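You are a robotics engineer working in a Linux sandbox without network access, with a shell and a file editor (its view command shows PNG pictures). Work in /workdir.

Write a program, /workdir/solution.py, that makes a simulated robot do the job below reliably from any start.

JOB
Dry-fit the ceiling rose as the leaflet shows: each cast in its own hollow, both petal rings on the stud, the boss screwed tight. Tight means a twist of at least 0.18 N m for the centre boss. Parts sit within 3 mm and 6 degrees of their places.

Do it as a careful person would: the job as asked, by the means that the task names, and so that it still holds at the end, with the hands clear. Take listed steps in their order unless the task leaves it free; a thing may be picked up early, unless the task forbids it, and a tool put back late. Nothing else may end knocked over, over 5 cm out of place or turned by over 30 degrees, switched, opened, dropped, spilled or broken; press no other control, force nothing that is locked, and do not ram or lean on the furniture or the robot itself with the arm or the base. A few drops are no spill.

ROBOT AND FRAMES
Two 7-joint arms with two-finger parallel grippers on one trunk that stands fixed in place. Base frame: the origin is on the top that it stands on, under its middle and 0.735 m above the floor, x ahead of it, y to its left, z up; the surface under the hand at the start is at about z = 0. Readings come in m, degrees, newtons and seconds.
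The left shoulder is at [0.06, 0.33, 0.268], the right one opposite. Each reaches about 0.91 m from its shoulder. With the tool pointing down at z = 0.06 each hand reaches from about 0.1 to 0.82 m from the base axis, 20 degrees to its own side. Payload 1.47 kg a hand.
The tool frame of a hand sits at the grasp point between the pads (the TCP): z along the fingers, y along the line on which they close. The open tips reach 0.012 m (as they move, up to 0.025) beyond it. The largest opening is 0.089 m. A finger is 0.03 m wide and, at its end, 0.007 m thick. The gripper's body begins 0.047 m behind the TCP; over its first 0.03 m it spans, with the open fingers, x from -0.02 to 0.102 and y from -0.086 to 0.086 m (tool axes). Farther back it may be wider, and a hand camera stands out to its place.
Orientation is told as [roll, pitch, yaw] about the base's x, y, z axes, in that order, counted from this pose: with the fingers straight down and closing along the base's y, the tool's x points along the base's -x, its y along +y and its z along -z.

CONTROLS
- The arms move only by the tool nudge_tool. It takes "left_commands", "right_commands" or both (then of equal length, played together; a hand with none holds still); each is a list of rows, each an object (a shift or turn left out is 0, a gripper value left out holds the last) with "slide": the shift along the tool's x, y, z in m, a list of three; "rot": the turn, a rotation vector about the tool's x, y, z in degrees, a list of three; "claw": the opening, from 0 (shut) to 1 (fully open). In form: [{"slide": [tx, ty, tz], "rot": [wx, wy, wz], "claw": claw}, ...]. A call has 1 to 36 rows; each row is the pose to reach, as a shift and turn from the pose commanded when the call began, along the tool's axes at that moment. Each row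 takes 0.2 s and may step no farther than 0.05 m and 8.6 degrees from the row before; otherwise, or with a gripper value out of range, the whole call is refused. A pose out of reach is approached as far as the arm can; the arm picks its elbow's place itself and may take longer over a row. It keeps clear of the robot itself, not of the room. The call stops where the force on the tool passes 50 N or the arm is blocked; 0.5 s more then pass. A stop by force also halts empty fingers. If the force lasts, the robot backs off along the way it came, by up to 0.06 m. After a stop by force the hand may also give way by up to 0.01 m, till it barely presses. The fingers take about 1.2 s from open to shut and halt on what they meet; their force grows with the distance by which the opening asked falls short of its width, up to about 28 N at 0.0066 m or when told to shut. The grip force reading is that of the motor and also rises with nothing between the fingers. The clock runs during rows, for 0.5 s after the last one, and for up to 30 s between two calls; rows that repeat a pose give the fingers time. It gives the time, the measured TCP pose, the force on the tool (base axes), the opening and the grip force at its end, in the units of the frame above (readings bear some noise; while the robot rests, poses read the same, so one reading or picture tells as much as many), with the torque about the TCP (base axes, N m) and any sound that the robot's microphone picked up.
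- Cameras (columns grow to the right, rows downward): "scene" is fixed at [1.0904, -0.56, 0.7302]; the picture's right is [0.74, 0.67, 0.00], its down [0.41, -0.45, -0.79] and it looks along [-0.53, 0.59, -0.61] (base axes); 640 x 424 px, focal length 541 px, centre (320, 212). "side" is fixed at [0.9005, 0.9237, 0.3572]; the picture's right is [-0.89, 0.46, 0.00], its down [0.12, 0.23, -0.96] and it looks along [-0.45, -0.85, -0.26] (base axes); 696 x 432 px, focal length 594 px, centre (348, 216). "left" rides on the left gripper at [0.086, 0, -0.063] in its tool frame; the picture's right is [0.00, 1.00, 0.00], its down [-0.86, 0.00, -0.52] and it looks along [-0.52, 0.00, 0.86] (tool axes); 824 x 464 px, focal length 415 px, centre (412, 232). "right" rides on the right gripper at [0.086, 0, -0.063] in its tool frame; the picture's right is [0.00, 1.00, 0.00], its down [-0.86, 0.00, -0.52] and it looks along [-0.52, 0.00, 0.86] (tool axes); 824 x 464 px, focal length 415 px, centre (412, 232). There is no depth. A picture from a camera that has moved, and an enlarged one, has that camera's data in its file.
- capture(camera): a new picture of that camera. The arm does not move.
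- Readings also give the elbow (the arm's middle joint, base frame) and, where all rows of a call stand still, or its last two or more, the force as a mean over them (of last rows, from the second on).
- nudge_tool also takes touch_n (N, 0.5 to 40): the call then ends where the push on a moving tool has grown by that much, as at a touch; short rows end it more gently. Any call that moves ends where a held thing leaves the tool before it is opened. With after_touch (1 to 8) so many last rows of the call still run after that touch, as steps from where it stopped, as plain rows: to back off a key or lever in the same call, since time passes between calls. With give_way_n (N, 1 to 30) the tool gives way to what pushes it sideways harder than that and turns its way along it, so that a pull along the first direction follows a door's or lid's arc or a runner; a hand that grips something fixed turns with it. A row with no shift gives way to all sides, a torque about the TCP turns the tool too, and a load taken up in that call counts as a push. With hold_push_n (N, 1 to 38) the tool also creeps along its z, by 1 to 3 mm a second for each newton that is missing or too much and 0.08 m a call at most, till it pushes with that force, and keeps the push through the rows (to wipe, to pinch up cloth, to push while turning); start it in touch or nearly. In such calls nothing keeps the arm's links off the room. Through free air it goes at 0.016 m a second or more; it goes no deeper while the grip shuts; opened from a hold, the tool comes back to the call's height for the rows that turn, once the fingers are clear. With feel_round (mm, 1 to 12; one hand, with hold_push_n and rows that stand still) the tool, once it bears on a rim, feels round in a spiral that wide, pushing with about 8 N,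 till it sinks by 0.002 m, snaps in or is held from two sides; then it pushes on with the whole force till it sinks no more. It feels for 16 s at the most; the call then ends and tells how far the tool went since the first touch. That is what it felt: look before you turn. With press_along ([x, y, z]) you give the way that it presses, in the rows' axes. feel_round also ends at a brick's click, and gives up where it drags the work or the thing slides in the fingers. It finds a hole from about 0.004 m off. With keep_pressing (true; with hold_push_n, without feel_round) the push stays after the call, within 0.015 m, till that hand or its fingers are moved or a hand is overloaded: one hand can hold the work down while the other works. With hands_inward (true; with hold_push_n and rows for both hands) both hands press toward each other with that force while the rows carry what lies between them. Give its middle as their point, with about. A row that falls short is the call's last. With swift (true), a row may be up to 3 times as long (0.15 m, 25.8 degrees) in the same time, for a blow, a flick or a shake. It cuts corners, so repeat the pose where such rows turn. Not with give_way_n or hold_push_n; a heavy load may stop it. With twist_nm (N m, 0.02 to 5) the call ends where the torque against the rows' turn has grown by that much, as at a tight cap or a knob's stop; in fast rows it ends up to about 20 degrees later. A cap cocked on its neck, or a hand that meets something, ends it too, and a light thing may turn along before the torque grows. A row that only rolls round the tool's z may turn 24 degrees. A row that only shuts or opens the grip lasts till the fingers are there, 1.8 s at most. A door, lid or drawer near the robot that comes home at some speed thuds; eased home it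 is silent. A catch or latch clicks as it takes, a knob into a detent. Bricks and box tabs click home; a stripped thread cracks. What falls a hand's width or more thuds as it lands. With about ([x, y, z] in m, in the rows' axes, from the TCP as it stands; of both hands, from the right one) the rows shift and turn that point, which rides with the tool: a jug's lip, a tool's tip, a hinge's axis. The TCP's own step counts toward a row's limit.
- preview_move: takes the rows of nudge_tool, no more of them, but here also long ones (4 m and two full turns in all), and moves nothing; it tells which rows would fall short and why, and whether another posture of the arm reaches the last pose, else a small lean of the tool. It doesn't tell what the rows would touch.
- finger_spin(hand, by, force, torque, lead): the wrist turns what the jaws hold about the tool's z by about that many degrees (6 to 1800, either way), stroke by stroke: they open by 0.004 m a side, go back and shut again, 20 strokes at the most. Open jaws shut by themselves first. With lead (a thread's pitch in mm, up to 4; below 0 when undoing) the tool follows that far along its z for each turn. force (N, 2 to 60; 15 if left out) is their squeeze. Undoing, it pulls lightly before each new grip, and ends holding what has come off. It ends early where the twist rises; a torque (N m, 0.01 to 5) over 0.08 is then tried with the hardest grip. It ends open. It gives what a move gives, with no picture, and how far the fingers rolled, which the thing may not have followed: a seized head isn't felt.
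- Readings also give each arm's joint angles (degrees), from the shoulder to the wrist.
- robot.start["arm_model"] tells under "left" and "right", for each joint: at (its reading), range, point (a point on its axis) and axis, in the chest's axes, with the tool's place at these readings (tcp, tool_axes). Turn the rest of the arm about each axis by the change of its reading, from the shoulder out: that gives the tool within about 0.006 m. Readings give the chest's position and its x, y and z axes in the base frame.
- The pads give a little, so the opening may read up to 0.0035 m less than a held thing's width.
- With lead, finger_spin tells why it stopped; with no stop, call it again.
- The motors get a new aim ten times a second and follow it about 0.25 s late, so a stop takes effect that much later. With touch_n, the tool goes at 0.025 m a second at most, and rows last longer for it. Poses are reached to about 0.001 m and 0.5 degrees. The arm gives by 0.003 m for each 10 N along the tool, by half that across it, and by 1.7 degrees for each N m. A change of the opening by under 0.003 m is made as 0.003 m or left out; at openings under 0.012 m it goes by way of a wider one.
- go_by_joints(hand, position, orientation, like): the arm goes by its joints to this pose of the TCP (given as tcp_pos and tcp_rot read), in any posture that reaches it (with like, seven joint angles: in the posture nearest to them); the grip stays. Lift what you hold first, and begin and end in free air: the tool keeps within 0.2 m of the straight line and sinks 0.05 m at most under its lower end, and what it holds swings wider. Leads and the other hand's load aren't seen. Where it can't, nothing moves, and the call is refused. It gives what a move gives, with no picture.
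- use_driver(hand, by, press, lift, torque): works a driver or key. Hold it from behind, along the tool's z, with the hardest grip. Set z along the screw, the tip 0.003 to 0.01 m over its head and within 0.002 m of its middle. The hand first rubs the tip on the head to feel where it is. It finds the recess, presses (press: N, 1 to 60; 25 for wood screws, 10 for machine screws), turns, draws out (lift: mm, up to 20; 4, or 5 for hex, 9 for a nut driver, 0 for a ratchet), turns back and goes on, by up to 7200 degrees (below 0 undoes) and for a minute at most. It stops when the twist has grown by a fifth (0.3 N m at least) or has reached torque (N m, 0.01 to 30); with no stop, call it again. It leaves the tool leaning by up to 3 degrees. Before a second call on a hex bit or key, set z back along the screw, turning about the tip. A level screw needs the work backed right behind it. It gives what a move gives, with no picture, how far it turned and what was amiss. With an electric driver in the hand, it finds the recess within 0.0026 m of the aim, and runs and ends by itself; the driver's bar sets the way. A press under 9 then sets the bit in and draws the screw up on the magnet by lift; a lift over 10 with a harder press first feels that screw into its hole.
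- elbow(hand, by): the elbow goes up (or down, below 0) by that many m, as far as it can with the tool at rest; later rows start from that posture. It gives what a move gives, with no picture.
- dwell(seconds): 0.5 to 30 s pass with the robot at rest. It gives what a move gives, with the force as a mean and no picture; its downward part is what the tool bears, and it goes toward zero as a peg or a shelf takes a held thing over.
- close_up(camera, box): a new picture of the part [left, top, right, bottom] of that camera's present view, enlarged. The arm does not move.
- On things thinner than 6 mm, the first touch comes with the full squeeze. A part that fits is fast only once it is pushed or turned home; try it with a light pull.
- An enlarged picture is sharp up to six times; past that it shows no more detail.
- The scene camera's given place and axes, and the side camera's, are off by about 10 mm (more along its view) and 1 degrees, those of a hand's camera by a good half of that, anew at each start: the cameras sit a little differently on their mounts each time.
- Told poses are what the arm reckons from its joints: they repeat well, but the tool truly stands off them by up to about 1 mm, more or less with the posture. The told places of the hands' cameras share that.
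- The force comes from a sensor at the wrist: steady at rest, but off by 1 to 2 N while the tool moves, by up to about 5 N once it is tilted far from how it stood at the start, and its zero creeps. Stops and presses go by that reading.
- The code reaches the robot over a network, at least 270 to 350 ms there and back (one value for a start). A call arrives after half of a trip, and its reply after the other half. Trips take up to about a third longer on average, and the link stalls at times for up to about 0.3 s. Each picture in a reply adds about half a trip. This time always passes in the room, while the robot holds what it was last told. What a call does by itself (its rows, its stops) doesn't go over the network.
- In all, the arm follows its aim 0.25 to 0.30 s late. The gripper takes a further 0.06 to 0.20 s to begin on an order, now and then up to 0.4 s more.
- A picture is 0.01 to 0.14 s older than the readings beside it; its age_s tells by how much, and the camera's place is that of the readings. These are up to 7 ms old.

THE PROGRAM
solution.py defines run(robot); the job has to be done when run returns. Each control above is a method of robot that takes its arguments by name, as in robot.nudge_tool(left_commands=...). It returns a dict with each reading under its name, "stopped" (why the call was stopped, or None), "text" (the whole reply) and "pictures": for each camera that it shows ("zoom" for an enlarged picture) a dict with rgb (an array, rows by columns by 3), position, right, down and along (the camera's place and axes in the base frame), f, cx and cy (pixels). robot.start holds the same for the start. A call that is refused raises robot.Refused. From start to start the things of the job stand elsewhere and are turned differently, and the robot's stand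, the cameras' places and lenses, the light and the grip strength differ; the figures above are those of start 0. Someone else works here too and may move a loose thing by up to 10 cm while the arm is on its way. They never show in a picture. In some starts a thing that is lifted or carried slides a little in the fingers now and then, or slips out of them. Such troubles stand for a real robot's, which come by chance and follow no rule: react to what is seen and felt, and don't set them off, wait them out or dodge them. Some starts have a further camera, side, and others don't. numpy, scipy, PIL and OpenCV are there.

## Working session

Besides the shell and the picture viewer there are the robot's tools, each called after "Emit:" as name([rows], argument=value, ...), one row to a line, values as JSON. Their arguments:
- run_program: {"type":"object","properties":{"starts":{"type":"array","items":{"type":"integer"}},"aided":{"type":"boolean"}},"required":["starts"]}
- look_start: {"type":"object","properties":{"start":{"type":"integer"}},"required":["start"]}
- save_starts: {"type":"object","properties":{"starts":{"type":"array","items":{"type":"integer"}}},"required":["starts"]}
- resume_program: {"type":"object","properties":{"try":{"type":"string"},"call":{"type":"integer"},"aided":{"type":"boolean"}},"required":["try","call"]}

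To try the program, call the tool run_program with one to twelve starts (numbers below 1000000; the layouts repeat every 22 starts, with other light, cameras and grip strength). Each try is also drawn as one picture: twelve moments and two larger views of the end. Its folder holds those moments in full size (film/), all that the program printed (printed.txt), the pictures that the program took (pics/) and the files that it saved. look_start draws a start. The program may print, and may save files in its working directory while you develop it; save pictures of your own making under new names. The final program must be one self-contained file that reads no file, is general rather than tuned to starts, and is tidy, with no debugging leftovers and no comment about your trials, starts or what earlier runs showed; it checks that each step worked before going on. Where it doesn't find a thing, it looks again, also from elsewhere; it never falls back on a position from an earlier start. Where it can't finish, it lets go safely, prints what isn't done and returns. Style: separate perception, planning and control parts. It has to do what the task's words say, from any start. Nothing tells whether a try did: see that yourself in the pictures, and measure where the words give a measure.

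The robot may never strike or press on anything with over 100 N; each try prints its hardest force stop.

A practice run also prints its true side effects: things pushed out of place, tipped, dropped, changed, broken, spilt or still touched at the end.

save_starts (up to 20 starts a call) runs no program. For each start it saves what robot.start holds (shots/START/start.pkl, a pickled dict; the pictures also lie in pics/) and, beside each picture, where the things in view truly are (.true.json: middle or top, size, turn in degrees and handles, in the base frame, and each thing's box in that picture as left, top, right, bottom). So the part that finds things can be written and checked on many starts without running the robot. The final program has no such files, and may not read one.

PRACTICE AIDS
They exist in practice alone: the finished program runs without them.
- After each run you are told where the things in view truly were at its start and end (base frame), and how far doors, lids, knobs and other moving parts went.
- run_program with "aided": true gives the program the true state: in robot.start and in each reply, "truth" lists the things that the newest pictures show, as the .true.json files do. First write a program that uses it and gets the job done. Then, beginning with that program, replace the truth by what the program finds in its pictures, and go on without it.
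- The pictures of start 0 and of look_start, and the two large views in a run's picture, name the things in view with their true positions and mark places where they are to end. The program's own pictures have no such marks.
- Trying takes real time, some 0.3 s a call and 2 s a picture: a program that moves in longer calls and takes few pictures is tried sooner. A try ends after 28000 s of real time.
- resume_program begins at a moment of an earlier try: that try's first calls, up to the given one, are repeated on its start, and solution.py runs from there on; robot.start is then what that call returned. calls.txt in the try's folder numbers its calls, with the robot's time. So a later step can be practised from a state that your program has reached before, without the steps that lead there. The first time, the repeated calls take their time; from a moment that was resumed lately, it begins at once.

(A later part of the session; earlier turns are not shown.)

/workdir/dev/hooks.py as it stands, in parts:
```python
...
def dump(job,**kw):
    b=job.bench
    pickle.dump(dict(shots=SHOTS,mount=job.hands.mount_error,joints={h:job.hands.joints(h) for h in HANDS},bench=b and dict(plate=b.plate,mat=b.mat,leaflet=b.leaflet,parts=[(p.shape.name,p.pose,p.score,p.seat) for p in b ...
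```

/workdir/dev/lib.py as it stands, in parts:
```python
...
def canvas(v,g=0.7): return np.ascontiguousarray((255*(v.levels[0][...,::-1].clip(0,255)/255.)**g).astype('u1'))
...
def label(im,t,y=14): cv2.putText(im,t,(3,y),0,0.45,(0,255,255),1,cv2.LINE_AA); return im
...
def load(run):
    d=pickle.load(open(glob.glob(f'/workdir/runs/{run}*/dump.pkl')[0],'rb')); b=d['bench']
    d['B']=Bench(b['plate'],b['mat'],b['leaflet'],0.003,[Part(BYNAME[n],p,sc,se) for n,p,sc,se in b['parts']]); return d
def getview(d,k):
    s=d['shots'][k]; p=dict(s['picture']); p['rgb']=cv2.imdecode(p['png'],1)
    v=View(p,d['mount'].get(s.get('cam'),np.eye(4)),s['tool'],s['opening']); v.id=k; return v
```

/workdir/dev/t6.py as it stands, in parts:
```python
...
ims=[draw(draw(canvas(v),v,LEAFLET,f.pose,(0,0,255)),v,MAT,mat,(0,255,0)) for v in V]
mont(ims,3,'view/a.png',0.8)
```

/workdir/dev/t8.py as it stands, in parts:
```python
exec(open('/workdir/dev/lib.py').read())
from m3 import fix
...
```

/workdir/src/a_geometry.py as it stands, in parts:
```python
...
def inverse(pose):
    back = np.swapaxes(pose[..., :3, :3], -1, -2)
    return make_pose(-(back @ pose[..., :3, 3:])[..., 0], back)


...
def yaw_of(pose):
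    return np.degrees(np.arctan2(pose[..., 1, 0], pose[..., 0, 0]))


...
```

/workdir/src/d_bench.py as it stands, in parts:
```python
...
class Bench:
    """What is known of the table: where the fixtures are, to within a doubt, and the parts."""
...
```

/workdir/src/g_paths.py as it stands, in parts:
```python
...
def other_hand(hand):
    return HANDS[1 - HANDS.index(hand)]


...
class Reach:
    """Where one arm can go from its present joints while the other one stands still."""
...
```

Emit:
run_program(starts=[0,12,13,14,15,16,17,18,19,20,21])

```text
start 0: the program ran to its end; ended at 83 s after 46 calls; force stops 0; side effects: none; picture: runs/012_start0/film.png
truly, at the start (base frame, m): broad leaf cast middle [0.6, 0.265, 0.019], turned -177.0 degrees; slim leaf cast middle [0.6, 0.402, 0.019], turned 177.0 degrees; flower cast middle [0.687, -0.177, 0.016], turned 166.0 degrees; beaded border cast middle [0.615, -0.234, 0.019], turned -178.0 degrees; broad leaf cast middle [0.6, 0.34, 0.019], turned 176.0 degrees; slim leaf cast middle [0.301, 0.421, 0.01], turned 97.0 degrees; flower cast middle [0.426, -0.334, 0.019], turned -93.0 degrees; beaded border cast middle [0.547, -0.235, 0.019], turned 179.0 degrees; broad leaf cast middle [0.49, 0.265, 0.019], turned 178.0 degrees; slim leaf cast middle [0.5, 0.402, 0.019], turned -176.0 degrees; flower cast middle [0.352, -0.322, 0.019], turned 99.0 degrees; beaded border cast middle [0.489, -0.33, 0.019], turned 175.0 degrees; broad leaf cast middle [0.49, 0.34, 0.019], turned -175.0 degrees; slim leaf cast middle [0.666, 0.266, 0.019], turned -102.0 degrees; flower cast middle [0.43, -0.394, 0.019], turned -76.0 degrees; beaded border cast middle [0.386, -0.166, 0.019], turned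 -100.0 degrees
truly, at the end (base frame, m): broad leaf cast middle [0.6, 0.265, 0.019], turned -177.0 degrees; slim leaf cast middle [0.6, 0.402, 0.019], turned 177.0 degrees; flower cast middle [0.687, -0.177, 0.016], turned 166.0 degrees; beaded border cast middle [0.615, -0.234, 0.019], turned -178.0 degrees; broad leaf cast middle [0.6, 0.34, 0.019], turned 176.0 degrees; slim leaf cast middle [0.301, 0.421, 0.01], turned 97.0 degrees; flower cast middle [0.426, -0.334, 0.019], turned -93.0 degrees; beaded border cast middle [0.547, -0.235, 0.019], turned 179.0 degrees; broad leaf cast middle [0.49, 0.265, 0.019], turned 178.0 degrees; slim leaf cast middle [0.5, 0.402, 0.019], turned -176.0 degrees; flower cast middle [0.352, -0.322, 0.019], turned 99.0 degrees; beaded border cast middle [0.489, -0.33, 0.019], turned 175.0 degrees; broad leaf cast middle [0.49, 0.34, 0.019], turned -175.0 degrees; slim leaf cast middle [0.666, 0.266, 0.019], turned -102.0 degrees; flower cast middle [0.43, -0.394, 0.019], turned -76.0 degrees; beaded border cast middle [0.386, -0.166, 0.019], turned -100.0 degrees

start 12: the program ran to its end; ended at 85 s after 47 calls; force stops 0; side effects: none; picture: runs/012_start12/film.png
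truly, at the start (base frame, m): broad leaf cast middle [0.6, 0.165, 0.019], turned -177.0 degrees; slim leaf cast middle [0.6, 0.302, 0.019], turned 177.0 degrees; flower cast middle [0.602, -0.474, 0.019], turned 158.0 degrees; beaded border cast middle [0.615, -0.334, 0.019], turned -178.0 degrees; broad leaf cast middle [0.6, 0.24, 0.019], turned 176.0 degrees; slim leaf cast middle [0.577, 0.383, 0.019], turned -108.0 degrees; flower cast middle [0.437, -0.443, 0.019], turned -173.0 degrees; beaded border cast middle [0.547, -0.335, 0.019], turned 179.0 degrees; broad leaf cast middle [0.49, 0.165, 0.019], turned 178.0 degrees; slim leaf cast middle [0.5, 0.302, 0.019], turned -176.0 degrees; flower cast middle [0.343, -0.272, 0.019], turned 24.0 degrees; beaded border cast middle [0.479, -0.335, 0.019], turned -179.0 degrees; broad leaf cast middle [0.49, 0.24, 0.019], turned -175.0 degrees; slim leaf cast middle [0.297, 0.295, 0.01], turned -62.0 degrees; flower cast middle [0.322, -0.491, 0.019], turned 147.0 degrees; beaded border cast middle [0.327, -0.394, 0.019], turned -107.0 degrees
truly, at the end (base frame, m): broad leaf cast middle [0.6, 0.165, 0.019], turned -177.0 degrees; slim leaf cast middle [0.6, 0.302, 0.019], turned 177.0 degrees; flower cast middle [0.602, -0.474, 0.019], turned 158.0 degrees; beaded border cast middle [0.615, -0.334, 0.019], turned -178.0 degrees; broad leaf cast middle [0.6, 0.24, 0.019], turned 176.0 degrees; slim leaf cast middle [0.577, 0.383, 0.019], turned -108.0 degrees; flower cast middle [0.437, -0.443, 0.019], turned -173.0 degrees; beaded border cast middle [0.547, -0.335, 0.019], turned 179.0 degrees; broad leaf cast middle [0.49, 0.165, 0.019], turned 178.0 degrees; slim leaf cast middle [0.5, 0.302, 0.019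], turned -176.0 degrees; flower cast middle [0.343, -0.272, 0.019], turned 24.0 degrees; beaded border cast middle [0.479, -0.335, 0.019], turned -179.0 degrees; broad leaf cast middle [0.49, 0.24, 0.019], turned -175.0 degrees; slim leaf cast middle [0.297, 0.295, 0.01], turned -62.0 degrees; flower cast middle [0.322, -0.491, 0.019], turned 147.0 degrees; beaded border cast middle [0.327, -0.394, 0.019], turned -107.0 degrees

start 13: the program ran to its end; ended at 96 s after 49 calls; force stops 0; side effects: none; picture: runs/012_start13/film.png
truly, at the start (base frame, m): broad leaf cast middle [0.6, 0.165, 0.019], turned -177.0 degrees; slim leaf cast middle [0.576, 0.301, 0.019], turned -33.0 degrees; flower cast middle [0.594, -0.497, 0.019], turned 107.0 degrees; beaded border cast middle [0.612, -0.386, 0.019], turned -12.0 degrees; broad leaf cast middle [0.6, 0.24, 0.019], turned 176.0 degrees; slim leaf cast middle [0.671, 0.37, 0.019], turned -99.0 degrees; flower cast middle [0.488, -0.494, 0.019], turned 130.0 degrees; beaded border cast middle [0.547, -0.335, 0.019], turned 179.0 degrees; broad leaf cast middle [0.49, 0.165, 0.019], turned 178.0 degrees; slim leaf cast middle [0.5, 0.302, 0.019], turned -176.0 degrees; flower cast middle [0.333, -0.471, 0.019], turned 125.0 degrees; beaded border cast middle [0.489, -0.36, 0.019], turned -175.0 degrees; broad leaf cast middle [0.49, 0.24, 0.019], turned -175.0 degrees; slim leaf cast middle [0.422, 0.363, 0.019], turned -59.0 degrees; flower cast middle [0.409, -0.485, 0.019], turned 13.0 degrees; beaded border cast middle [0.354, -0.377, 0.019], turned -114.0 degrees
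truly, at the end (base frame, m): broad leaf cast middle [0.6, 0.165, 0.019], turned -177.0 degrees; slim leaf cast middle [0.576, 0.301, 0.019], turned -33.0 degrees; flower cast middle [0.594, -0.497, 0.019], turned 107.0 degrees; beaded border cast middle [0.612, -0.386, 0.019], turned -12.0 degrees; broad leaf cast middle [0.6, 0.24, 0.019], turned 176.0 degrees; slim leaf cast middle [0.671, 0.37, 0.019], turned -99.0 degrees; flower cast middle [0.488, -0.494, 0.019], turned 130.0 degrees; beaded border cast middle [0.547, -0.335, 0.019], turned 179.0 degrees; broad leaf cast middle [0.49, 0.165, 0.019], turned 178.0 degrees; slim leaf cast middle [0.5, 0.302, 0.019], turned -176.0 degrees; flower cast middle [0.333, -0.471, 0.019], turned 125.0 degrees; beaded border cast middle [0.489, -0.36, 0.019], turned -175.0 degrees; broad leaf cast middle [0.49, 0.24, 0.019], turned -175.0 degrees; slim leaf cast middle [0.422, 0.363, 0.019], turned -59.0 degrees; flower cast middle [0.409, -0.485, 0.019], turned 13.0 degrees; beaded border cast middle [0.354, -0.377, 0.019], turned -114.0 degrees

start 14: the program ran to its end; ended at 84 s after 47 calls; force stops 0; side effects: none; picture: runs/012_start14/film.png
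truly, at the start (base frame, m): broad leaf cast middle [0.6, 0.165, 0.019], turned -177.0 degrees; slim leaf cast middle [0.6, 0.302, 0.019], turned 177.0 degrees; flower cast middle [0.642, -0.493, 0.019], turned 105.0 degrees; beaded border cast middle [0.615, -0.334, 0.019], turned -178.0 degrees; broad leaf cast middle [0.6, 0.24, 0.019], turned 176.0 degrees; slim leaf cast middle [0.679, 0.235, 0.019], turned -78.0 degrees; flower cast middle [0.416, -0.457, 0.019], turned 138.0 degrees; beaded border cast middle [0.547, -0.335, 0.019], turned 179.0 degrees; broad leaf cast middle [0.49, 0.165, 0.019], turned 178.0 degrees; slim leaf cast middle [0.5, 0.302, 0.019], turned -176.0 degrees; flower cast middle [0.575, -0.457, 0.019], turned -171.0 degrees; beaded border cast middle [0.479, -0.335, 0.019], turned -179.0 degrees; broad leaf cast middle [0.49, 0.24, 0.019], turned -175.0 degrees; slim leaf cast middle [0.311, 0.397, 0.011], turned -149.0 degrees; flower cast middle [0.347, -0.485, 0.019], turned 114.0 degrees; beaded border cast middle [0.339, -0.349, 0.019], turned 93.0 degrees
truly, at the end (base frame, m): broad leaf cast middle [0.6, 0.165, 0.019], turned -177.0 degrees; slim leaf cast middle [0.6, 0.302, 0.019], turned 177.0 degrees; flower cast middle [0.642, -0.493, 0.019], turned 105.0 degrees; beaded border cast middle [0.615, -0.334, 0.019], turned -178.0 degrees; broad leaf cast middle [0.6, 0.24, 0.019], turned 176.0 degrees; slim leaf cast middle [0.679, 0.235, 0.019], turned -78.0 degrees; flower cast middle [0.416, -0.457, 0.019], turned 138.0 degrees; beaded border cast middle [0.547, -0.335, 0.019], turned 179.0 degrees; broad leaf cast middle [0.49, 0.165, 0.019], turned 178.0 degrees; slim leaf cast middle [0.5, 0.302, 0.019],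 turned -176.0 degrees; flower cast middle [0.575, -0.457, 0.019], turned -171.0 degrees; beaded border cast middle [0.479, -0.335, 0.019], turned -179.0 degrees; broad leaf cast middle [0.49, 0.24, 0.019], turned -175.0 degrees; slim leaf cast middle [0.311, 0.397, 0.011], turned -149.0 degrees; flower cast middle [0.347, -0.485, 0.019], turned 114.0 degrees; beaded border cast middle [0.339, -0.349, 0.019], turned 93.0 degrees

start 15: the program ran to its end; ended at 85 s after 46 calls; force stops 0; side effects: none; picture: runs/012_start15/film.png
truly, at the start (base frame, m): broad leaf cast middle [0.6, 0.165, 0.019], turned -177.0 degrees; slim leaf cast middle [0.6, 0.302, 0.019], turned 177.0 degrees; flower cast middle [0.473, -0.448, 0.019], turned 89.0 degrees; beaded border cast middle [0.623, -0.484, 0.019], turned -162.0 degrees; broad leaf cast middle [0.6, 0.24, 0.019], turned 176.0 degrees; slim leaf cast middle [0.407, 0.331, 0.019], turned -146.0 degrees; flower cast middle [0.418, -0.458, 0.019], turned 14.0 degrees; beaded border cast middle [0.6, -0.34, 0.019], turned -110.0 degrees; broad leaf cast middle [0.49, 0.165, 0.019], turned 178.0 degrees; slim leaf cast middle [0.5, 0.302, 0.019], turned -176.0 degrees; flower cast middle [0.355, -0.316, 0.019], turned -51.0 degrees; beaded border cast middle [0.479, -0.335, 0.019], turned -179.0 degrees; broad leaf cast middle [0.49, 0.24, 0.019], turned -175.0 degrees; slim leaf cast middle [0.666, 0.316, 0.019], turned 57.0 degrees; flower cast middle [0.332, -0.476, 0.019], turned -168.0 degrees; beaded border cast middle [0.418, -0.323, 0.019], turned 177.0 degrees
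truly, at the end (base frame, m): broad leaf cast middle [0.6, 0.165, 0.019], turned -177.0 degrees; slim leaf cast middle [0.6, 0.302, 0.019], turned 177.0 degrees; flower cast middle [0.473, -0.448, 0.019], turned 89.0 degrees; beaded border cast middle [0.623, -0.484, 0.019], turned -162.0 degrees; broad leaf cast middle [0.6, 0.24, 0.019], turned 176.0 degrees; slim leaf cast middle [0.407, 0.331, 0.019], turned -146.0 degrees; flower cast middle [0.418, -0.458, 0.019], turned 14.0 degrees; beaded border cast middle [0.6, -0.34, 0.019], turned -110.0 degrees; broad leaf cast middle [0.49, 0.165, 0.019], turned 178.0 degrees; slim leaf cast middle [0.5, 0.302, 0.019], turned -176.0 degrees; flower cast middle [0.355, -0.316, 0.019], turned -51.0 degrees; beaded border cast middle [0.479, -0.335, 0.019], turned -179.0 degrees; broad leaf cast middle [0.49, 0.24, 0.019], turned -175.0 degrees; slim leaf cast middle [0.666, 0.316, 0.019], turned 57.0 degrees; flower cast middle [0.332, -0.476, 0.019], turned -168.0 degrees; beaded border cast middle [0.418, -0.323, 0.019], turned 177.0 degrees

start 16: the program ran to its end; ended at 85 s after 47 calls; force stops 0; side effects: none; picture: runs/012_start16/film.png
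truly, at the start (base frame, m): broad leaf cast middle [0.6, 0.165, 0.019], turned -177.0 degrees; slim leaf cast middle [0.6, 0.302, 0.019], turned 177.0 degrees; flower cast middle [0.668, -0.491, 0.019], turned 115.0 degrees; beaded border cast middle [0.615, -0.334, 0.019], turned -178.0 degrees; broad leaf cast middle [0.6, 0.24, 0.019], turned 176.0 degrees; slim leaf cast middle [0.343, 0.34, 0.019], turned 15.0 degrees; flower cast middle [0.581, -0.464, 0.019], turned -17.0 degrees; beaded border cast middle [0.547, -0.335, 0.019], turned 179.0 degrees; broad leaf cast middle [0.49, 0.165, 0.019], turned 178.0 degrees; slim leaf cast middle [0.5, 0.302, 0.019], turned -176.0 degrees; flower cast middle [0.33, -0.334, 0.019], turned 125.0 degrees; beaded border cast middle [0.479, -0.335, 0.019], turned -179.0 degrees; broad leaf cast middle [0.47, 0.236, 0.019], turned -153.0 degrees; slim leaf cast middle [0.661, 0.358, 0.019], turned -108.0 degrees; flower cast middle [0.33, -0.486, 0.019], turned 179.0 degrees; beaded border cast middle [0.345, -0.415, 0.019], turned 76.0 degrees
truly, at the end (base frame, m): broad leaf cast middle [0.6, 0.165, 0.019], turned -177.0 degrees; slim leaf cast middle [0.6, 0.302, 0.019], turned 177.0 degrees; flower cast middle [0.668, -0.491, 0.019], turned 115.0 degrees; beaded border cast middle [0.615, -0.334, 0.019], turned -178.0 degrees; broad leaf cast middle [0.6, 0.24, 0.019], turned 176.0 degrees; slim leaf cast middle [0.343, 0.34, 0.019], turned 15.0 degrees; flower cast middle [0.581, -0.464, 0.019], turned -17.0 degrees; beaded border cast middle [0.547, -0.335, 0.019], turned 179.0 degrees; broad leaf cast middle [0.49, 0.165, 0.019], turned 178.0 degrees; slim leaf cast middle [0.5, 0.302, 0.019], turned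 -176.0 degrees; flower cast middle [0.33, -0.334, 0.019], turned 125.0 degrees; beaded border cast middle [0.479, -0.335, 0.019], turned -179.0 degrees; broad leaf cast middle [0.47, 0.236, 0.019], turned -153.0 degrees; slim leaf cast middle [0.661, 0.358, 0.019], turned -108.0 degrees; flower cast middle [0.33, -0.486, 0.019], turned 179.0 degrees; beaded border cast middle [0.345, -0.415, 0.019], turned 76.0 degrees

start 17: the program ran to its end; ended at 89 s after 47 calls; force stops 0; side effects: none; picture: runs/012_start17/film.png
truly, at the start (base frame, m): broad leaf cast middle [0.6, 0.165, 0.019], turned -177.0 degrees; slim leaf cast middle [0.6, 0.302, 0.019], turned 177.0 degrees; flower cast middle [0.678, -0.478, 0.019], turned 80.0 degrees; beaded border cast middle [0.665, -0.355, 0.019], turned -21.0 degrees; broad leaf cast middle [0.6, 0.24, 0.019], turned 176.0 degrees; slim leaf cast middle [0.527, 0.39, 0.019], turned 58.0 degrees; flower cast middle [0.479, -0.459, 0.019], turned 160.0 degrees; beaded border cast middle [0.547, -0.335, 0.019], turned 179.0 degrees; broad leaf cast middle [0.49, 0.165, 0.019], turned 178.0 degrees; slim leaf cast middle [0.5, 0.302, 0.019], turned -176.0 degrees; flower cast middle [0.342, -0.337, 0.019], turned -172.0 degrees; beaded border cast middle [0.479, -0.335, 0.019], turned -179.0 degrees; broad leaf cast middle [0.48, 0.23, 0.019], turned -169.0 degrees; slim leaf cast middle [0.404, 0.402, 0.016], turned 124.0 degrees; flower cast middle [0.328, -0.466, 0.019], turned -115.0 degrees; beaded border cast middle [0.411, -0.335, 0.019], turned 178.0 degrees
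truly, at the end (base frame, m): broad leaf cast middle [0.6, 0.165, 0.019], turned -177.0 degrees; slim leaf cast middle [0.6, 0.302, 0.019], turned 177.0 degrees; flower cast middle [0.678, -0.478, 0.019], turned 80.0 degrees; beaded border cast middle [0.665, -0.355, 0.019], turned -21.0 degrees; broad leaf cast middle [0.6, 0.24, 0.019], turned 176.0 degrees; slim leaf cast middle [0.527, 0.39, 0.019], turned 58.0 degrees; flower cast middle [0.479, -0.459, 0.019], turned 160.0 degrees; beaded border cast middle [0.547, -0.335, 0.019], turned 179.0 degrees; broad leaf cast middle [0.49, 0.165, 0.019], turned 178.0 degrees; slim leaf cast middle [0.5, 0.302, 0.019], turned -176.0 degrees; flower cast middle [0.342, -0.337, 0.019], turned -172.0 degrees; beaded border cast middle [0.479, -0.335, 0.019], turned -179.0 degrees; broad leaf cast middle [0.48, 0.23, 0.019], turned -169.0 degrees; slim leaf cast middle [0.404, 0.402, 0.016], turned 124.0 degrees; flower cast middle [0.328, -0.466, 0.019], turned -115.0 degrees; beaded border cast middle [0.411, -0.335, 0.019], turned 178.0 degrees

start 18: the program ran to its end; ended at 82 s after 43 calls; force stops 0; side effects: none; picture: runs/012_start18/film.png
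truly, at the start (base frame, m): broad leaf cast middle [0.609, 0.137, 0.019], turned -174.0 degrees; slim leaf cast middle [0.6, 0.302, 0.019], turned 177.0 degrees; flower cast middle [0.573, -0.481, 0.019], turned -145.0 degrees; beaded border cast middle [0.615, -0.334, 0.019], turned -178.0 degrees; broad leaf cast middle [0.6, 0.24, 0.019], turned 176.0 degrees; slim leaf cast middle [0.613, 0.374, 0.019], turned 133.0 degrees; flower cast middle [0.668, -0.364, 0.019], turned 1.0 degrees; beaded border cast middle [0.547, -0.335, 0.019], turned 179.0 degrees; broad leaf cast middle [0.49, 0.165, 0.019], turned 178.0 degrees; slim leaf cast middle [0.526, 0.3, 0.019], turned 168.0 degrees; flower cast middle [0.36, -0.45, 0.019], turned 40.0 degrees; beaded border cast middle [0.479, -0.335, 0.019], turned -179.0 degrees; broad leaf cast middle [0.49, 0.24, 0.019], turned -175.0 degrees; slim leaf cast middle [0.443, 0.38, 0.019], turned 127.0 degrees; flower cast middle [0.687, -0.494, 0.016], turned 15.0 degrees; beaded border cast middle [0.329, -0.357, 0.019], turned -90.0 degrees
truly, at the end (base frame, m): broad leaf cast middle [0.609, 0.137, 0.019], turned -174.0 degrees; slim leaf cast middle [0.6, 0.302, 0.019], turned 177.0 degrees; flower cast middle [0.573, -0.481, 0.019], turned -145.0 degrees; beaded border cast middle [0.615, -0.334, 0.019], turned -178.0 degrees; broad leaf cast middle [0.6, 0.24, 0.019], turned 176.0 degrees; slim leaf cast middle [0.613, 0.374, 0.019], turned 133.0 degrees; flower cast middle [0.668, -0.364, 0.019], turned 1.0 degrees; beaded border cast middle [0.547, -0.335, 0.019], turned 179.0 degrees; broad leaf cast middle [0.49, 0.165, 0.019], turned 178.0 degrees; slim leaf cast middle [0.526, 0.3, 0.019], turned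 168.0 degrees; flower cast middle [0.36, -0.45, 0.019], turned 40.0 degrees; beaded border cast middle [0.479, -0.335, 0.019], turned -179.0 degrees; broad leaf cast middle [0.49, 0.24, 0.019], turned -175.0 degrees; slim leaf cast middle [0.443, 0.38, 0.019], turned 127.0 degrees; flower cast middle [0.687, -0.494, 0.016], turned 15.0 degrees; beaded border cast middle [0.329, -0.357, 0.019], turned -90.0 degrees

start 19: the program ran to its end; ended at 94 s after 49 calls; force stops 0; side effects: none; picture: runs/012_start19/film.png
truly, at the start (base frame, m): broad leaf cast middle [0.6, 0.165, 0.019], turned -177.0 degrees; slim leaf cast middle [0.6, 0.302, 0.019], turned 177.0 degrees; flower cast middle [0.353, -0.487, 0.019], turned 48.0 degrees; beaded border cast middle [0.674, -0.359, 0.019], turned 176.0 degrees; broad leaf cast middle [0.6, 0.24, 0.019], turned 176.0 degrees; slim leaf cast middle [0.287, 0.388, 0.011], turned 93.0 degrees; flower cast middle [0.605, -0.471, 0.019], turned -71.0 degrees; beaded border cast middle [0.547, -0.335, 0.019], turned 179.0 degrees; broad leaf cast middle [0.49, 0.165, 0.019], turned 178.0 degrees; slim leaf cast middle [0.5, 0.302, 0.019], turned -176.0 degrees; flower cast middle [0.335, -0.35, 0.019], turned 111.0 degrees; beaded border cast middle [0.478, -0.408, 0.019], turned -168.0 degrees; broad leaf cast middle [0.49, 0.24, 0.019], turned -175.0 degrees; slim leaf cast middle [0.326, 0.245, 0.019], turned -51.0 degrees; flower cast middle [0.386, -0.369, 0.019], turned 158.0 degrees; beaded border cast middle [0.432, -0.251, 0.019], turned -93.0 degrees
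truly, at the end (base frame, m): broad leaf cast middle [0.6, 0.165, 0.019], turned -177.0 degrees; slim leaf cast middle [0.6, 0.302, 0.019], turned 177.0 degrees; flower cast middle [0.353, -0.487, 0.019], turned 48.0 degrees; beaded border cast middle [0.674, -0.359, 0.019], turned 176.0 degrees; broad leaf cast middle [0.6, 0.24, 0.019], turned 176.0 degrees; slim leaf cast middle [0.287, 0.388, 0.011], turned 93.0 degrees; flower cast middle [0.605, -0.471, 0.019], turned -71.0 degrees; beaded border cast middle [0.547, -0.335, 0.019], turned 179.0 degrees; broad leaf cast middle [0.49, 0.165, 0.019], turned 178.0 degrees; slim leaf cast middle [0.5, 0.302, 0.019], turned -176.0 degrees; flower cast middle [0.335, -0.35, 0.019], turned 111.0 degrees; beaded border cast middle [0.478, -0.408, 0.019], turned -168.0 degrees; broad leaf cast middle [0.49, 0.24, 0.019], turned -175.0 degrees; slim leaf cast middle [0.326, 0.245, 0.019], turned -51.0 degrees; flower cast middle [0.386, -0.369, 0.019], turned 158.0 degrees; beaded border cast middle [0.432, -0.251, 0.019], turned -93.0 degrees

start 20: the program ran to its end; ended at 83 s after 45 calls; force stops 0; side effects: none; picture: runs/012_start20/film.png
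truly, at the start (base frame, m): broad leaf cast middle [0.449, 0.046, 0.019], turned -132.0 degrees; slim leaf cast middle [0.352, 0.143, 0.019], turned -138.0 degrees; flower cast middle [0.87, -0.443, 0.019], turned 161.0 degrees; beaded border cast middle [0.813, -0.297, 0.019], turned -133.0 degrees; broad leaf cast middle [0.396, 0.099, 0.019], turned -139.0 degrees; slim leaf cast middle [0.332, 0.226, 0.019], turned 52.0 degrees; flower cast middle [0.668, -0.556, 0.019], turned -77.0 degrees; beaded border cast middle [0.765, -0.345, 0.019], turned -136.0 degrees; broad leaf cast middle [0.385, -0.032, 0.019], turned 34.0 degrees; slim leaf cast middle [0.281, 0.072, 0.019], turned -131.0 degrees; flower cast middle [0.743, -0.524, 0.019], turned -20.0 degrees; beaded border cast middle [0.717, -0.393, 0.019], turned -134.0 degrees; broad leaf cast middle [0.318, 0.021, 0.019], turned -130.0 degrees; slim leaf cast middle [0.136, -0.024, 0.019], turned 1.0 degrees; flower cast middle [0.741, -0.604, 0.019], turned 5.0 degrees; beaded border cast middle [0.669, -0.441, 0.019], turned -137.0 degrees
truly, at the end (base frame, m): broad leaf cast middle [0.449, 0.046, 0.019], turned -132.0 degrees; slim leaf cast middle [0.352, 0.143, 0.019], turned -138.0 degrees; flower cast middle [0.87, -0.443, 0.019], turned 161.0 degrees; beaded border cast middle [0.813, -0.297, 0.019], turned -133.0 degrees; broad leaf cast middle [0.396, 0.099, 0.019], turned -139.0 degrees; slim leaf cast middle [0.332, 0.226, 0.019], turned 52.0 degrees; flower cast middle [0.668, -0.556, 0.019], turned -77.0 degrees; beaded border cast middle [0.765, -0.345, 0.019], turned -136.0 degrees; broad leaf cast middle [0.385, -0.032, 0.019], turned 34.0 degrees; slim leaf cast middle [0.281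, 0.072, 0.019], turned -131.0 degrees; flower cast middle [0.743, -0.524, 0.019], turned -20.0 degrees; beaded border cast middle [0.717, -0.393, 0.019], turned -134.0 degrees; broad leaf cast middle [0.318, 0.021, 0.019], turned -130.0 degrees; slim leaf cast middle [0.136, -0.024, 0.019], turned 1.0 degrees; flower cast middle [0.741, -0.604, 0.019], turned 5.0 degrees; beaded border cast middle [0.669, -0.441, 0.019], turned -137.0 degrees

start 21: the program ran to its end; ended at 103 s after 50 calls; force stops 0; side effects: none; picture: runs/012_start21/film.png
truly, at the start (base frame, m): broad leaf cast middle [0.6, 0.165, 0.019], turned -177.0 degrees; slim leaf cast middle [0.6, 0.302, 0.019], turned 177.0 degrees; flower cast middle [0.56, -0.444, 0.019], turned -16.0 degrees; beaded border cast middle [0.615, -0.335, 0.019], turned -178.0 degrees; broad leaf cast middle [0.6, 0.24, 0.019], turned 176.0 degrees; slim leaf cast middle [0.552, 0.355, 0.019], turned 117.0 degrees; flower cast middle [0.336, -0.471, 0.019], turned 126.0 degrees; beaded border cast middle [0.547, -0.335, 0.019], turned 179.0 degrees; broad leaf cast middle [0.49, 0.165, 0.019], turned 178.0 degrees; slim leaf cast middle [0.5, 0.302, 0.019], turned -176.0 degrees; flower cast middle [0.688, -0.423, 0.015], turned -13.0 degrees; beaded border cast middle [0.479, -0.335, 0.019], turned -179.0 degrees; broad leaf cast middle [0.49, 0.24, 0.019], turned -175.0 degrees; slim leaf cast middle [0.426, 0.376, 0.019], turned -111.0 degrees; flower cast middle [0.549, -0.518, 0.015], turned -167.0 degrees; beaded border cast middle [0.411, -0.335, 0.019], turned 178.0 degrees
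truly, at the end (base frame, m): broad leaf cast middle [0.6, 0.165, 0.019], turned -177.0 degrees; slim leaf cast middle [0.6, 0.302, 0.019], turned 177.0 degrees; flower cast middle [0.56, -0.444, 0.019], turned -16.0 degrees; beaded border cast middle [0.615, -0.335, 0.019], turned -178.0 degrees; broad leaf cast middle [0.6, 0.24, 0.019], turned 176.0 degrees; slim leaf cast middle [0.552, 0.355, 0.019], turned 117.0 degrees; flower cast middle [0.336, -0.471, 0.019], turned 126.0 degrees; beaded border cast middle [0.547, -0.335, 0.019], turned 179.0 degrees; broad leaf cast middle [0.49, 0.165, 0.019], turned 178.0 degrees; slim leaf cast middle [0.5, 0.302, 0.019], turned -176.0 degrees; flower cast middle [0.688, -0.423, 0.015], turned -13.0 degrees; beaded border cast middle [0.479, -0.335, 0.019], turned -179.0 degrees; broad leaf cast middle [0.49, 0.24, 0.019], turned -175.0 degrees; slim leaf cast middle [0.426, 0.376, 0.019], turned -111.0 degrees; flower cast middle [0.549, -0.518, 0.015], turned -167.0 degrees; beaded border cast middle [0.411, -0.335, 0.019], turned 178.0 degrees
```

```bash
cd /workdir; cat >> dev/lib.py <<'E'
def survey_run(s): return '010_start11/' if s==11 else (f'011_start{s}/' if 1<=s<=10 else f'012_start{s}/')
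def loads(s):
    d=pickle.load(open(f'/workdir/runs/{survey_run(s)}dump.pkl','rb')); b=d['bench']
    d['B']=Bench(b['plate'],b['mat'],b['leaflet'],0.003,[]); d['views']=[getview(d,k) for k in d['survey']]; return d
def truth(s):
    out={}
    for f in sorted(glob.glob(f'/workdir/shots/{s}/**/*.true.json',recursive=True)):
        for t in json.load(open(f))['things'] if isinstance(json.load(open(f)),dict) else json.load(open(f)):
            out[(t['name'],tuple(np.round(t.get('middle',t.get('top')),3)))]=t
    return list(out.values())
E
cat mont.py; ls shots/0 shots/0/pics; head -c 700 shots/0/pics/000_scene.true.json; cat > dev/t9.py <<'E'
exec(open('/workdir/dev/lib.py').read())
for s in range(22):
    d=loads(s); B=d['B']
    print(s,len(d['views']),'plate',B.plate[:2,3],round(yaw_of(B.plate),2),'mat',(inverse(B.mat)@B.plate)[:2,3],round(yaw_of(B.mat),1),'leaflet in mat',(inverse(B.mat)@B.leaflet)[:2,3],round(yaw_of(B.leaflet)-yaw_of(B.mat),1),[Reach(B,h,d['joints'][h],d['joints'][other_hand(h)]).turning_range for h in HANDS].__repr__().replace('np.float64',''))
d=loads(11)
ims=[label(cv2.resize(canvas(v),None,fx=.5,fy=.5,interpolation=cv2.INTER_AREA),str(v.id)) for v in d['views']]
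while len(ims)%3: ims.append(0*ims[0])
cv2.imwrite('view/a.png',np.vstack([np.hstack(ims[i:i+3]) for i in range(0,len(ims),3)]))
E
python3 dev/t9.py
```

```text
import sys, cv2, numpy as np
def mont(files, cols, out, scale=1.0):
    ims=[cv2.imread(f) if isinstance(f,str) else f for f in files]
    h=max(i.shape[0] for i in ims); w=max(i.shape[1] for i in ims)
    rows=(len(ims)+cols-1)//cols
    M=np.zeros((rows*h,cols*w,3),np.uint8)
    for k,i in enumerate(ims):
        M[k//cols*h:k//cols*h+i.shape[0], k%cols*w:k%cols*w+i.shape[1]]=i
    if scale!=1: M=cv2.resize(M,None,fx=scale,fy=scale,interpolation=cv2.INTER_AREA if scale<1 else cv2.INTER_CUBIC)
    cv2.imwrite(out,M)
if __name__=='__main__':
    mont(sys.argv[4:],int(sys.argv[2]),sys.argv[1],float(sys.argv[3]))
shots/0:
pics
start.pkl

shots/0/pics:
000_left.json
000_left.png
000_left.true.json
000_right.json
000_right.png
000_right.true.json
000_scene.json
000_scene.png
000_scene.true.json
000_side.json
000_side.png
000_side.true.json
{"time_s": 0.0, "things": [{"name": "broad leaf cast", "centre": [0.6, 0.265, 0.019], "size": [0.074, 0.042, 0.021], "yaw": -177.0, "tilt": 0, "foot_top_z": [0.009, 0.03], "box": [382, 193, 414, 214]}, {"name": "slim leaf cast", "centre": [0.6, 0.402, 0.019], "size": [0.052, 0.021, 0.021], "yaw": 177.0, "tilt": 0, "foot_top_z": [0.009, 0.03], "box": [421, 169, 441, 185]}, {"name": "flower cast", "centre": [0.687, -0.177, 0.016], "size": [0.03, 0.03, 0.019], "yaw": 166.0, "tilt": 35, "foot_top_z": [-0.002, 0.034], "box": [274, 335, 294, 356]}, {"name": "beaded border cast", "centre": [0.615, -0.234, 0.019], "size": [0.036, 0.153, 0.02], "yaw": -178.0, "tilt": 0, "foot_top_z": [0.009, 0.029], 0 19 plate [0.4901 0.0394] 0.01 mat [-0.0101  0.0003] -0.3 leaflet in mat [-0.2115 -0.052 ]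 -0.7 [((-168.0), (168.0)), ((-168.0), (168.0))]
1 18 plate [ 0.4897 -0.0594] -0.01 mat [-0.0101  0.0007] -0.0 leaflet in mat [-0.2102  0.0338] -1.1 [((-168.0), (168.0)), ((-12.0), (168.0))]
2 19 plate [ 0.4909 -0.0601] 0.04 mat [-0.0099 -0.0393] 0.1 leaflet in mat [-0.2318  0.0554] -4.1 [((-4.0), (168.0)), ((-168.0), (168.0))]
3 19 plate [ 0.4921 -0.0602] -0.04 mat [-0.0102 -0.0014] -0.2 leaflet in mat [-0.2138  0.0543] -2.1 [((-168.0), (168.0)), ((-168.0), (168.0))]
4 19 plate [ 0.4898 -0.1596] 0.06 mat [-0.0099  0.0011] 0.0 leaflet in mat [-0.2287  0.1055] -1.4 [((-168.0), (168.0)), ((8.0), (168.0))]
5 19 plate [ 0.491  -0.0595] 0.12 mat [-0.0111 -0.002 ] 0.1 leaflet in mat [-0.2353  0.0202] 0.2 [((-168.0), (168.0)), ((8.0), (168.0))]
6 20 plate [ 0.5311 -0.1912] 44.89 mat [-0.0101  0.0001] 44.9 leaflet in mat [-0.2469 -0.0716] -4.2 [((-168.0), (168.0)), ((-66.0), (168.0))]
7 18 plate [ 0.4894 -0.0601] 0.09 mat [-0.011   0.0012] 0.2 leaflet in mat [-0.2168  0.0919] -1.9 [((-10.0), (168.0)), ((-168.0), (168.0))]
8 19 plate [ 0.4909 -0.0101] -0.21 mat [-0.0098 -0.0007] 0.1 leaflet in mat [-0.2031  0.058 ] -1.9 [((-20.0), (168.0)), ((-168.0), (168.0))]
9 18 plate [ 0.4894 -0.1607] -0.11 mat [-0.0101 -0.0186] -0.3 leaflet in mat [-0.2311  0.0906] 4.5 [((-168.0), (168.0)), ((-4.0), (168.0))]
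10 19 plate [ 0.4905 -0.062 ] 0.0 mat [-0.0088  0.0073] -0.0 leaflet in mat [-0.2191  0.0747] 4.8 [((-168.0), (168.0)), ((-168.0), (168.0))]
11 17 plate [ 0.5304 -0.1919] -44.6 mat [-0.0108  0.0008] 44.8 leaflet in mat [-0.2301 -0.1135] -0.9 [((-168.0), (168.0)), ((-168.0), (168.0))]
12 19 plate [ 0.4895 -0.0585] 0.02 mat [-0.0085 -0.001 ] 0.0 leaflet in mat [-0.2187  0.0612] 4.8 [((-168.0), (168.0)), ((-168.0), (168.0))]
13 19 plate [ 0.4905 -0.06  ] 0.05 mat [-0.0108 -0.0002] -0.2 leaflet in mat [-0.209   0.0712] 0.2 [((-168.0), (168.0)), ((-168.0), (168.0))]
14 19 plate [ 0.4901 -0.0596] 0.1 mat [-0.0098 -0.0003] 0.1 leaflet in mat [-0.2164  0.0627] -5.1 [((-168.0), (168.0)), ((-168.0), (168.0))]
15 19 plate [ 0.4906 -0.0594] -0.05 mat [-0.0115  0.0008] -0.1 leaflet in mat [-0.2228  0.0429] 5.3 [((-168.0), (168.0)), ((-22.0), (168.0))]
16 19 plate [ 0.49   -0.0598] 0.0 mat [-0.0098 -0.0003] 0.1 leaflet in mat [-0.2229  0.0311] -5.9 [((-168.0), (168.0)), ((6.0), (168.0))]
17 19 plate [ 0.4906 -0.0596] -0.06 mat [-0.0104 -0.0015] 0.3 leaflet in mat [-0.2336  0.0523] 3.1 [((-168.0), (168.0)), ((-12.0), (168.0))]
18 18 plate [ 0.489  -0.0606] -0.28 mat [-0.0116 -0.0019] 0.0 leaflet in mat [-0.2194  0.075 ] 2.8 [((-168.0), (168.0)), ((-168.0), (168.0))]
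19 19 plate [ 0.4906 -0.0586] 0.27 mat [-0.0088 -0.0003] 0.1 leaflet in mat [-0.2248  0.0131] -5.0 [((-168.0), (168.0)), ((14.0), (168.0))]
20 18 plate [ 0.5298 -0.1914] -44.86 mat [-0.0098  0.0004] 44.8 leaflet in mat [-0.2517 -0.0517] 0.4 [((-168.0), (168.0)), ((-64.0), (168.0))]
21 19 plate [ 0.491  -0.0599] -0.03 mat [-0.0094  0.0497] 0.0 leaflet in mat [-0.2376  0.1119] -1.8 [((-168.0), (168.0)), ((-168.0), (168.0))]
```

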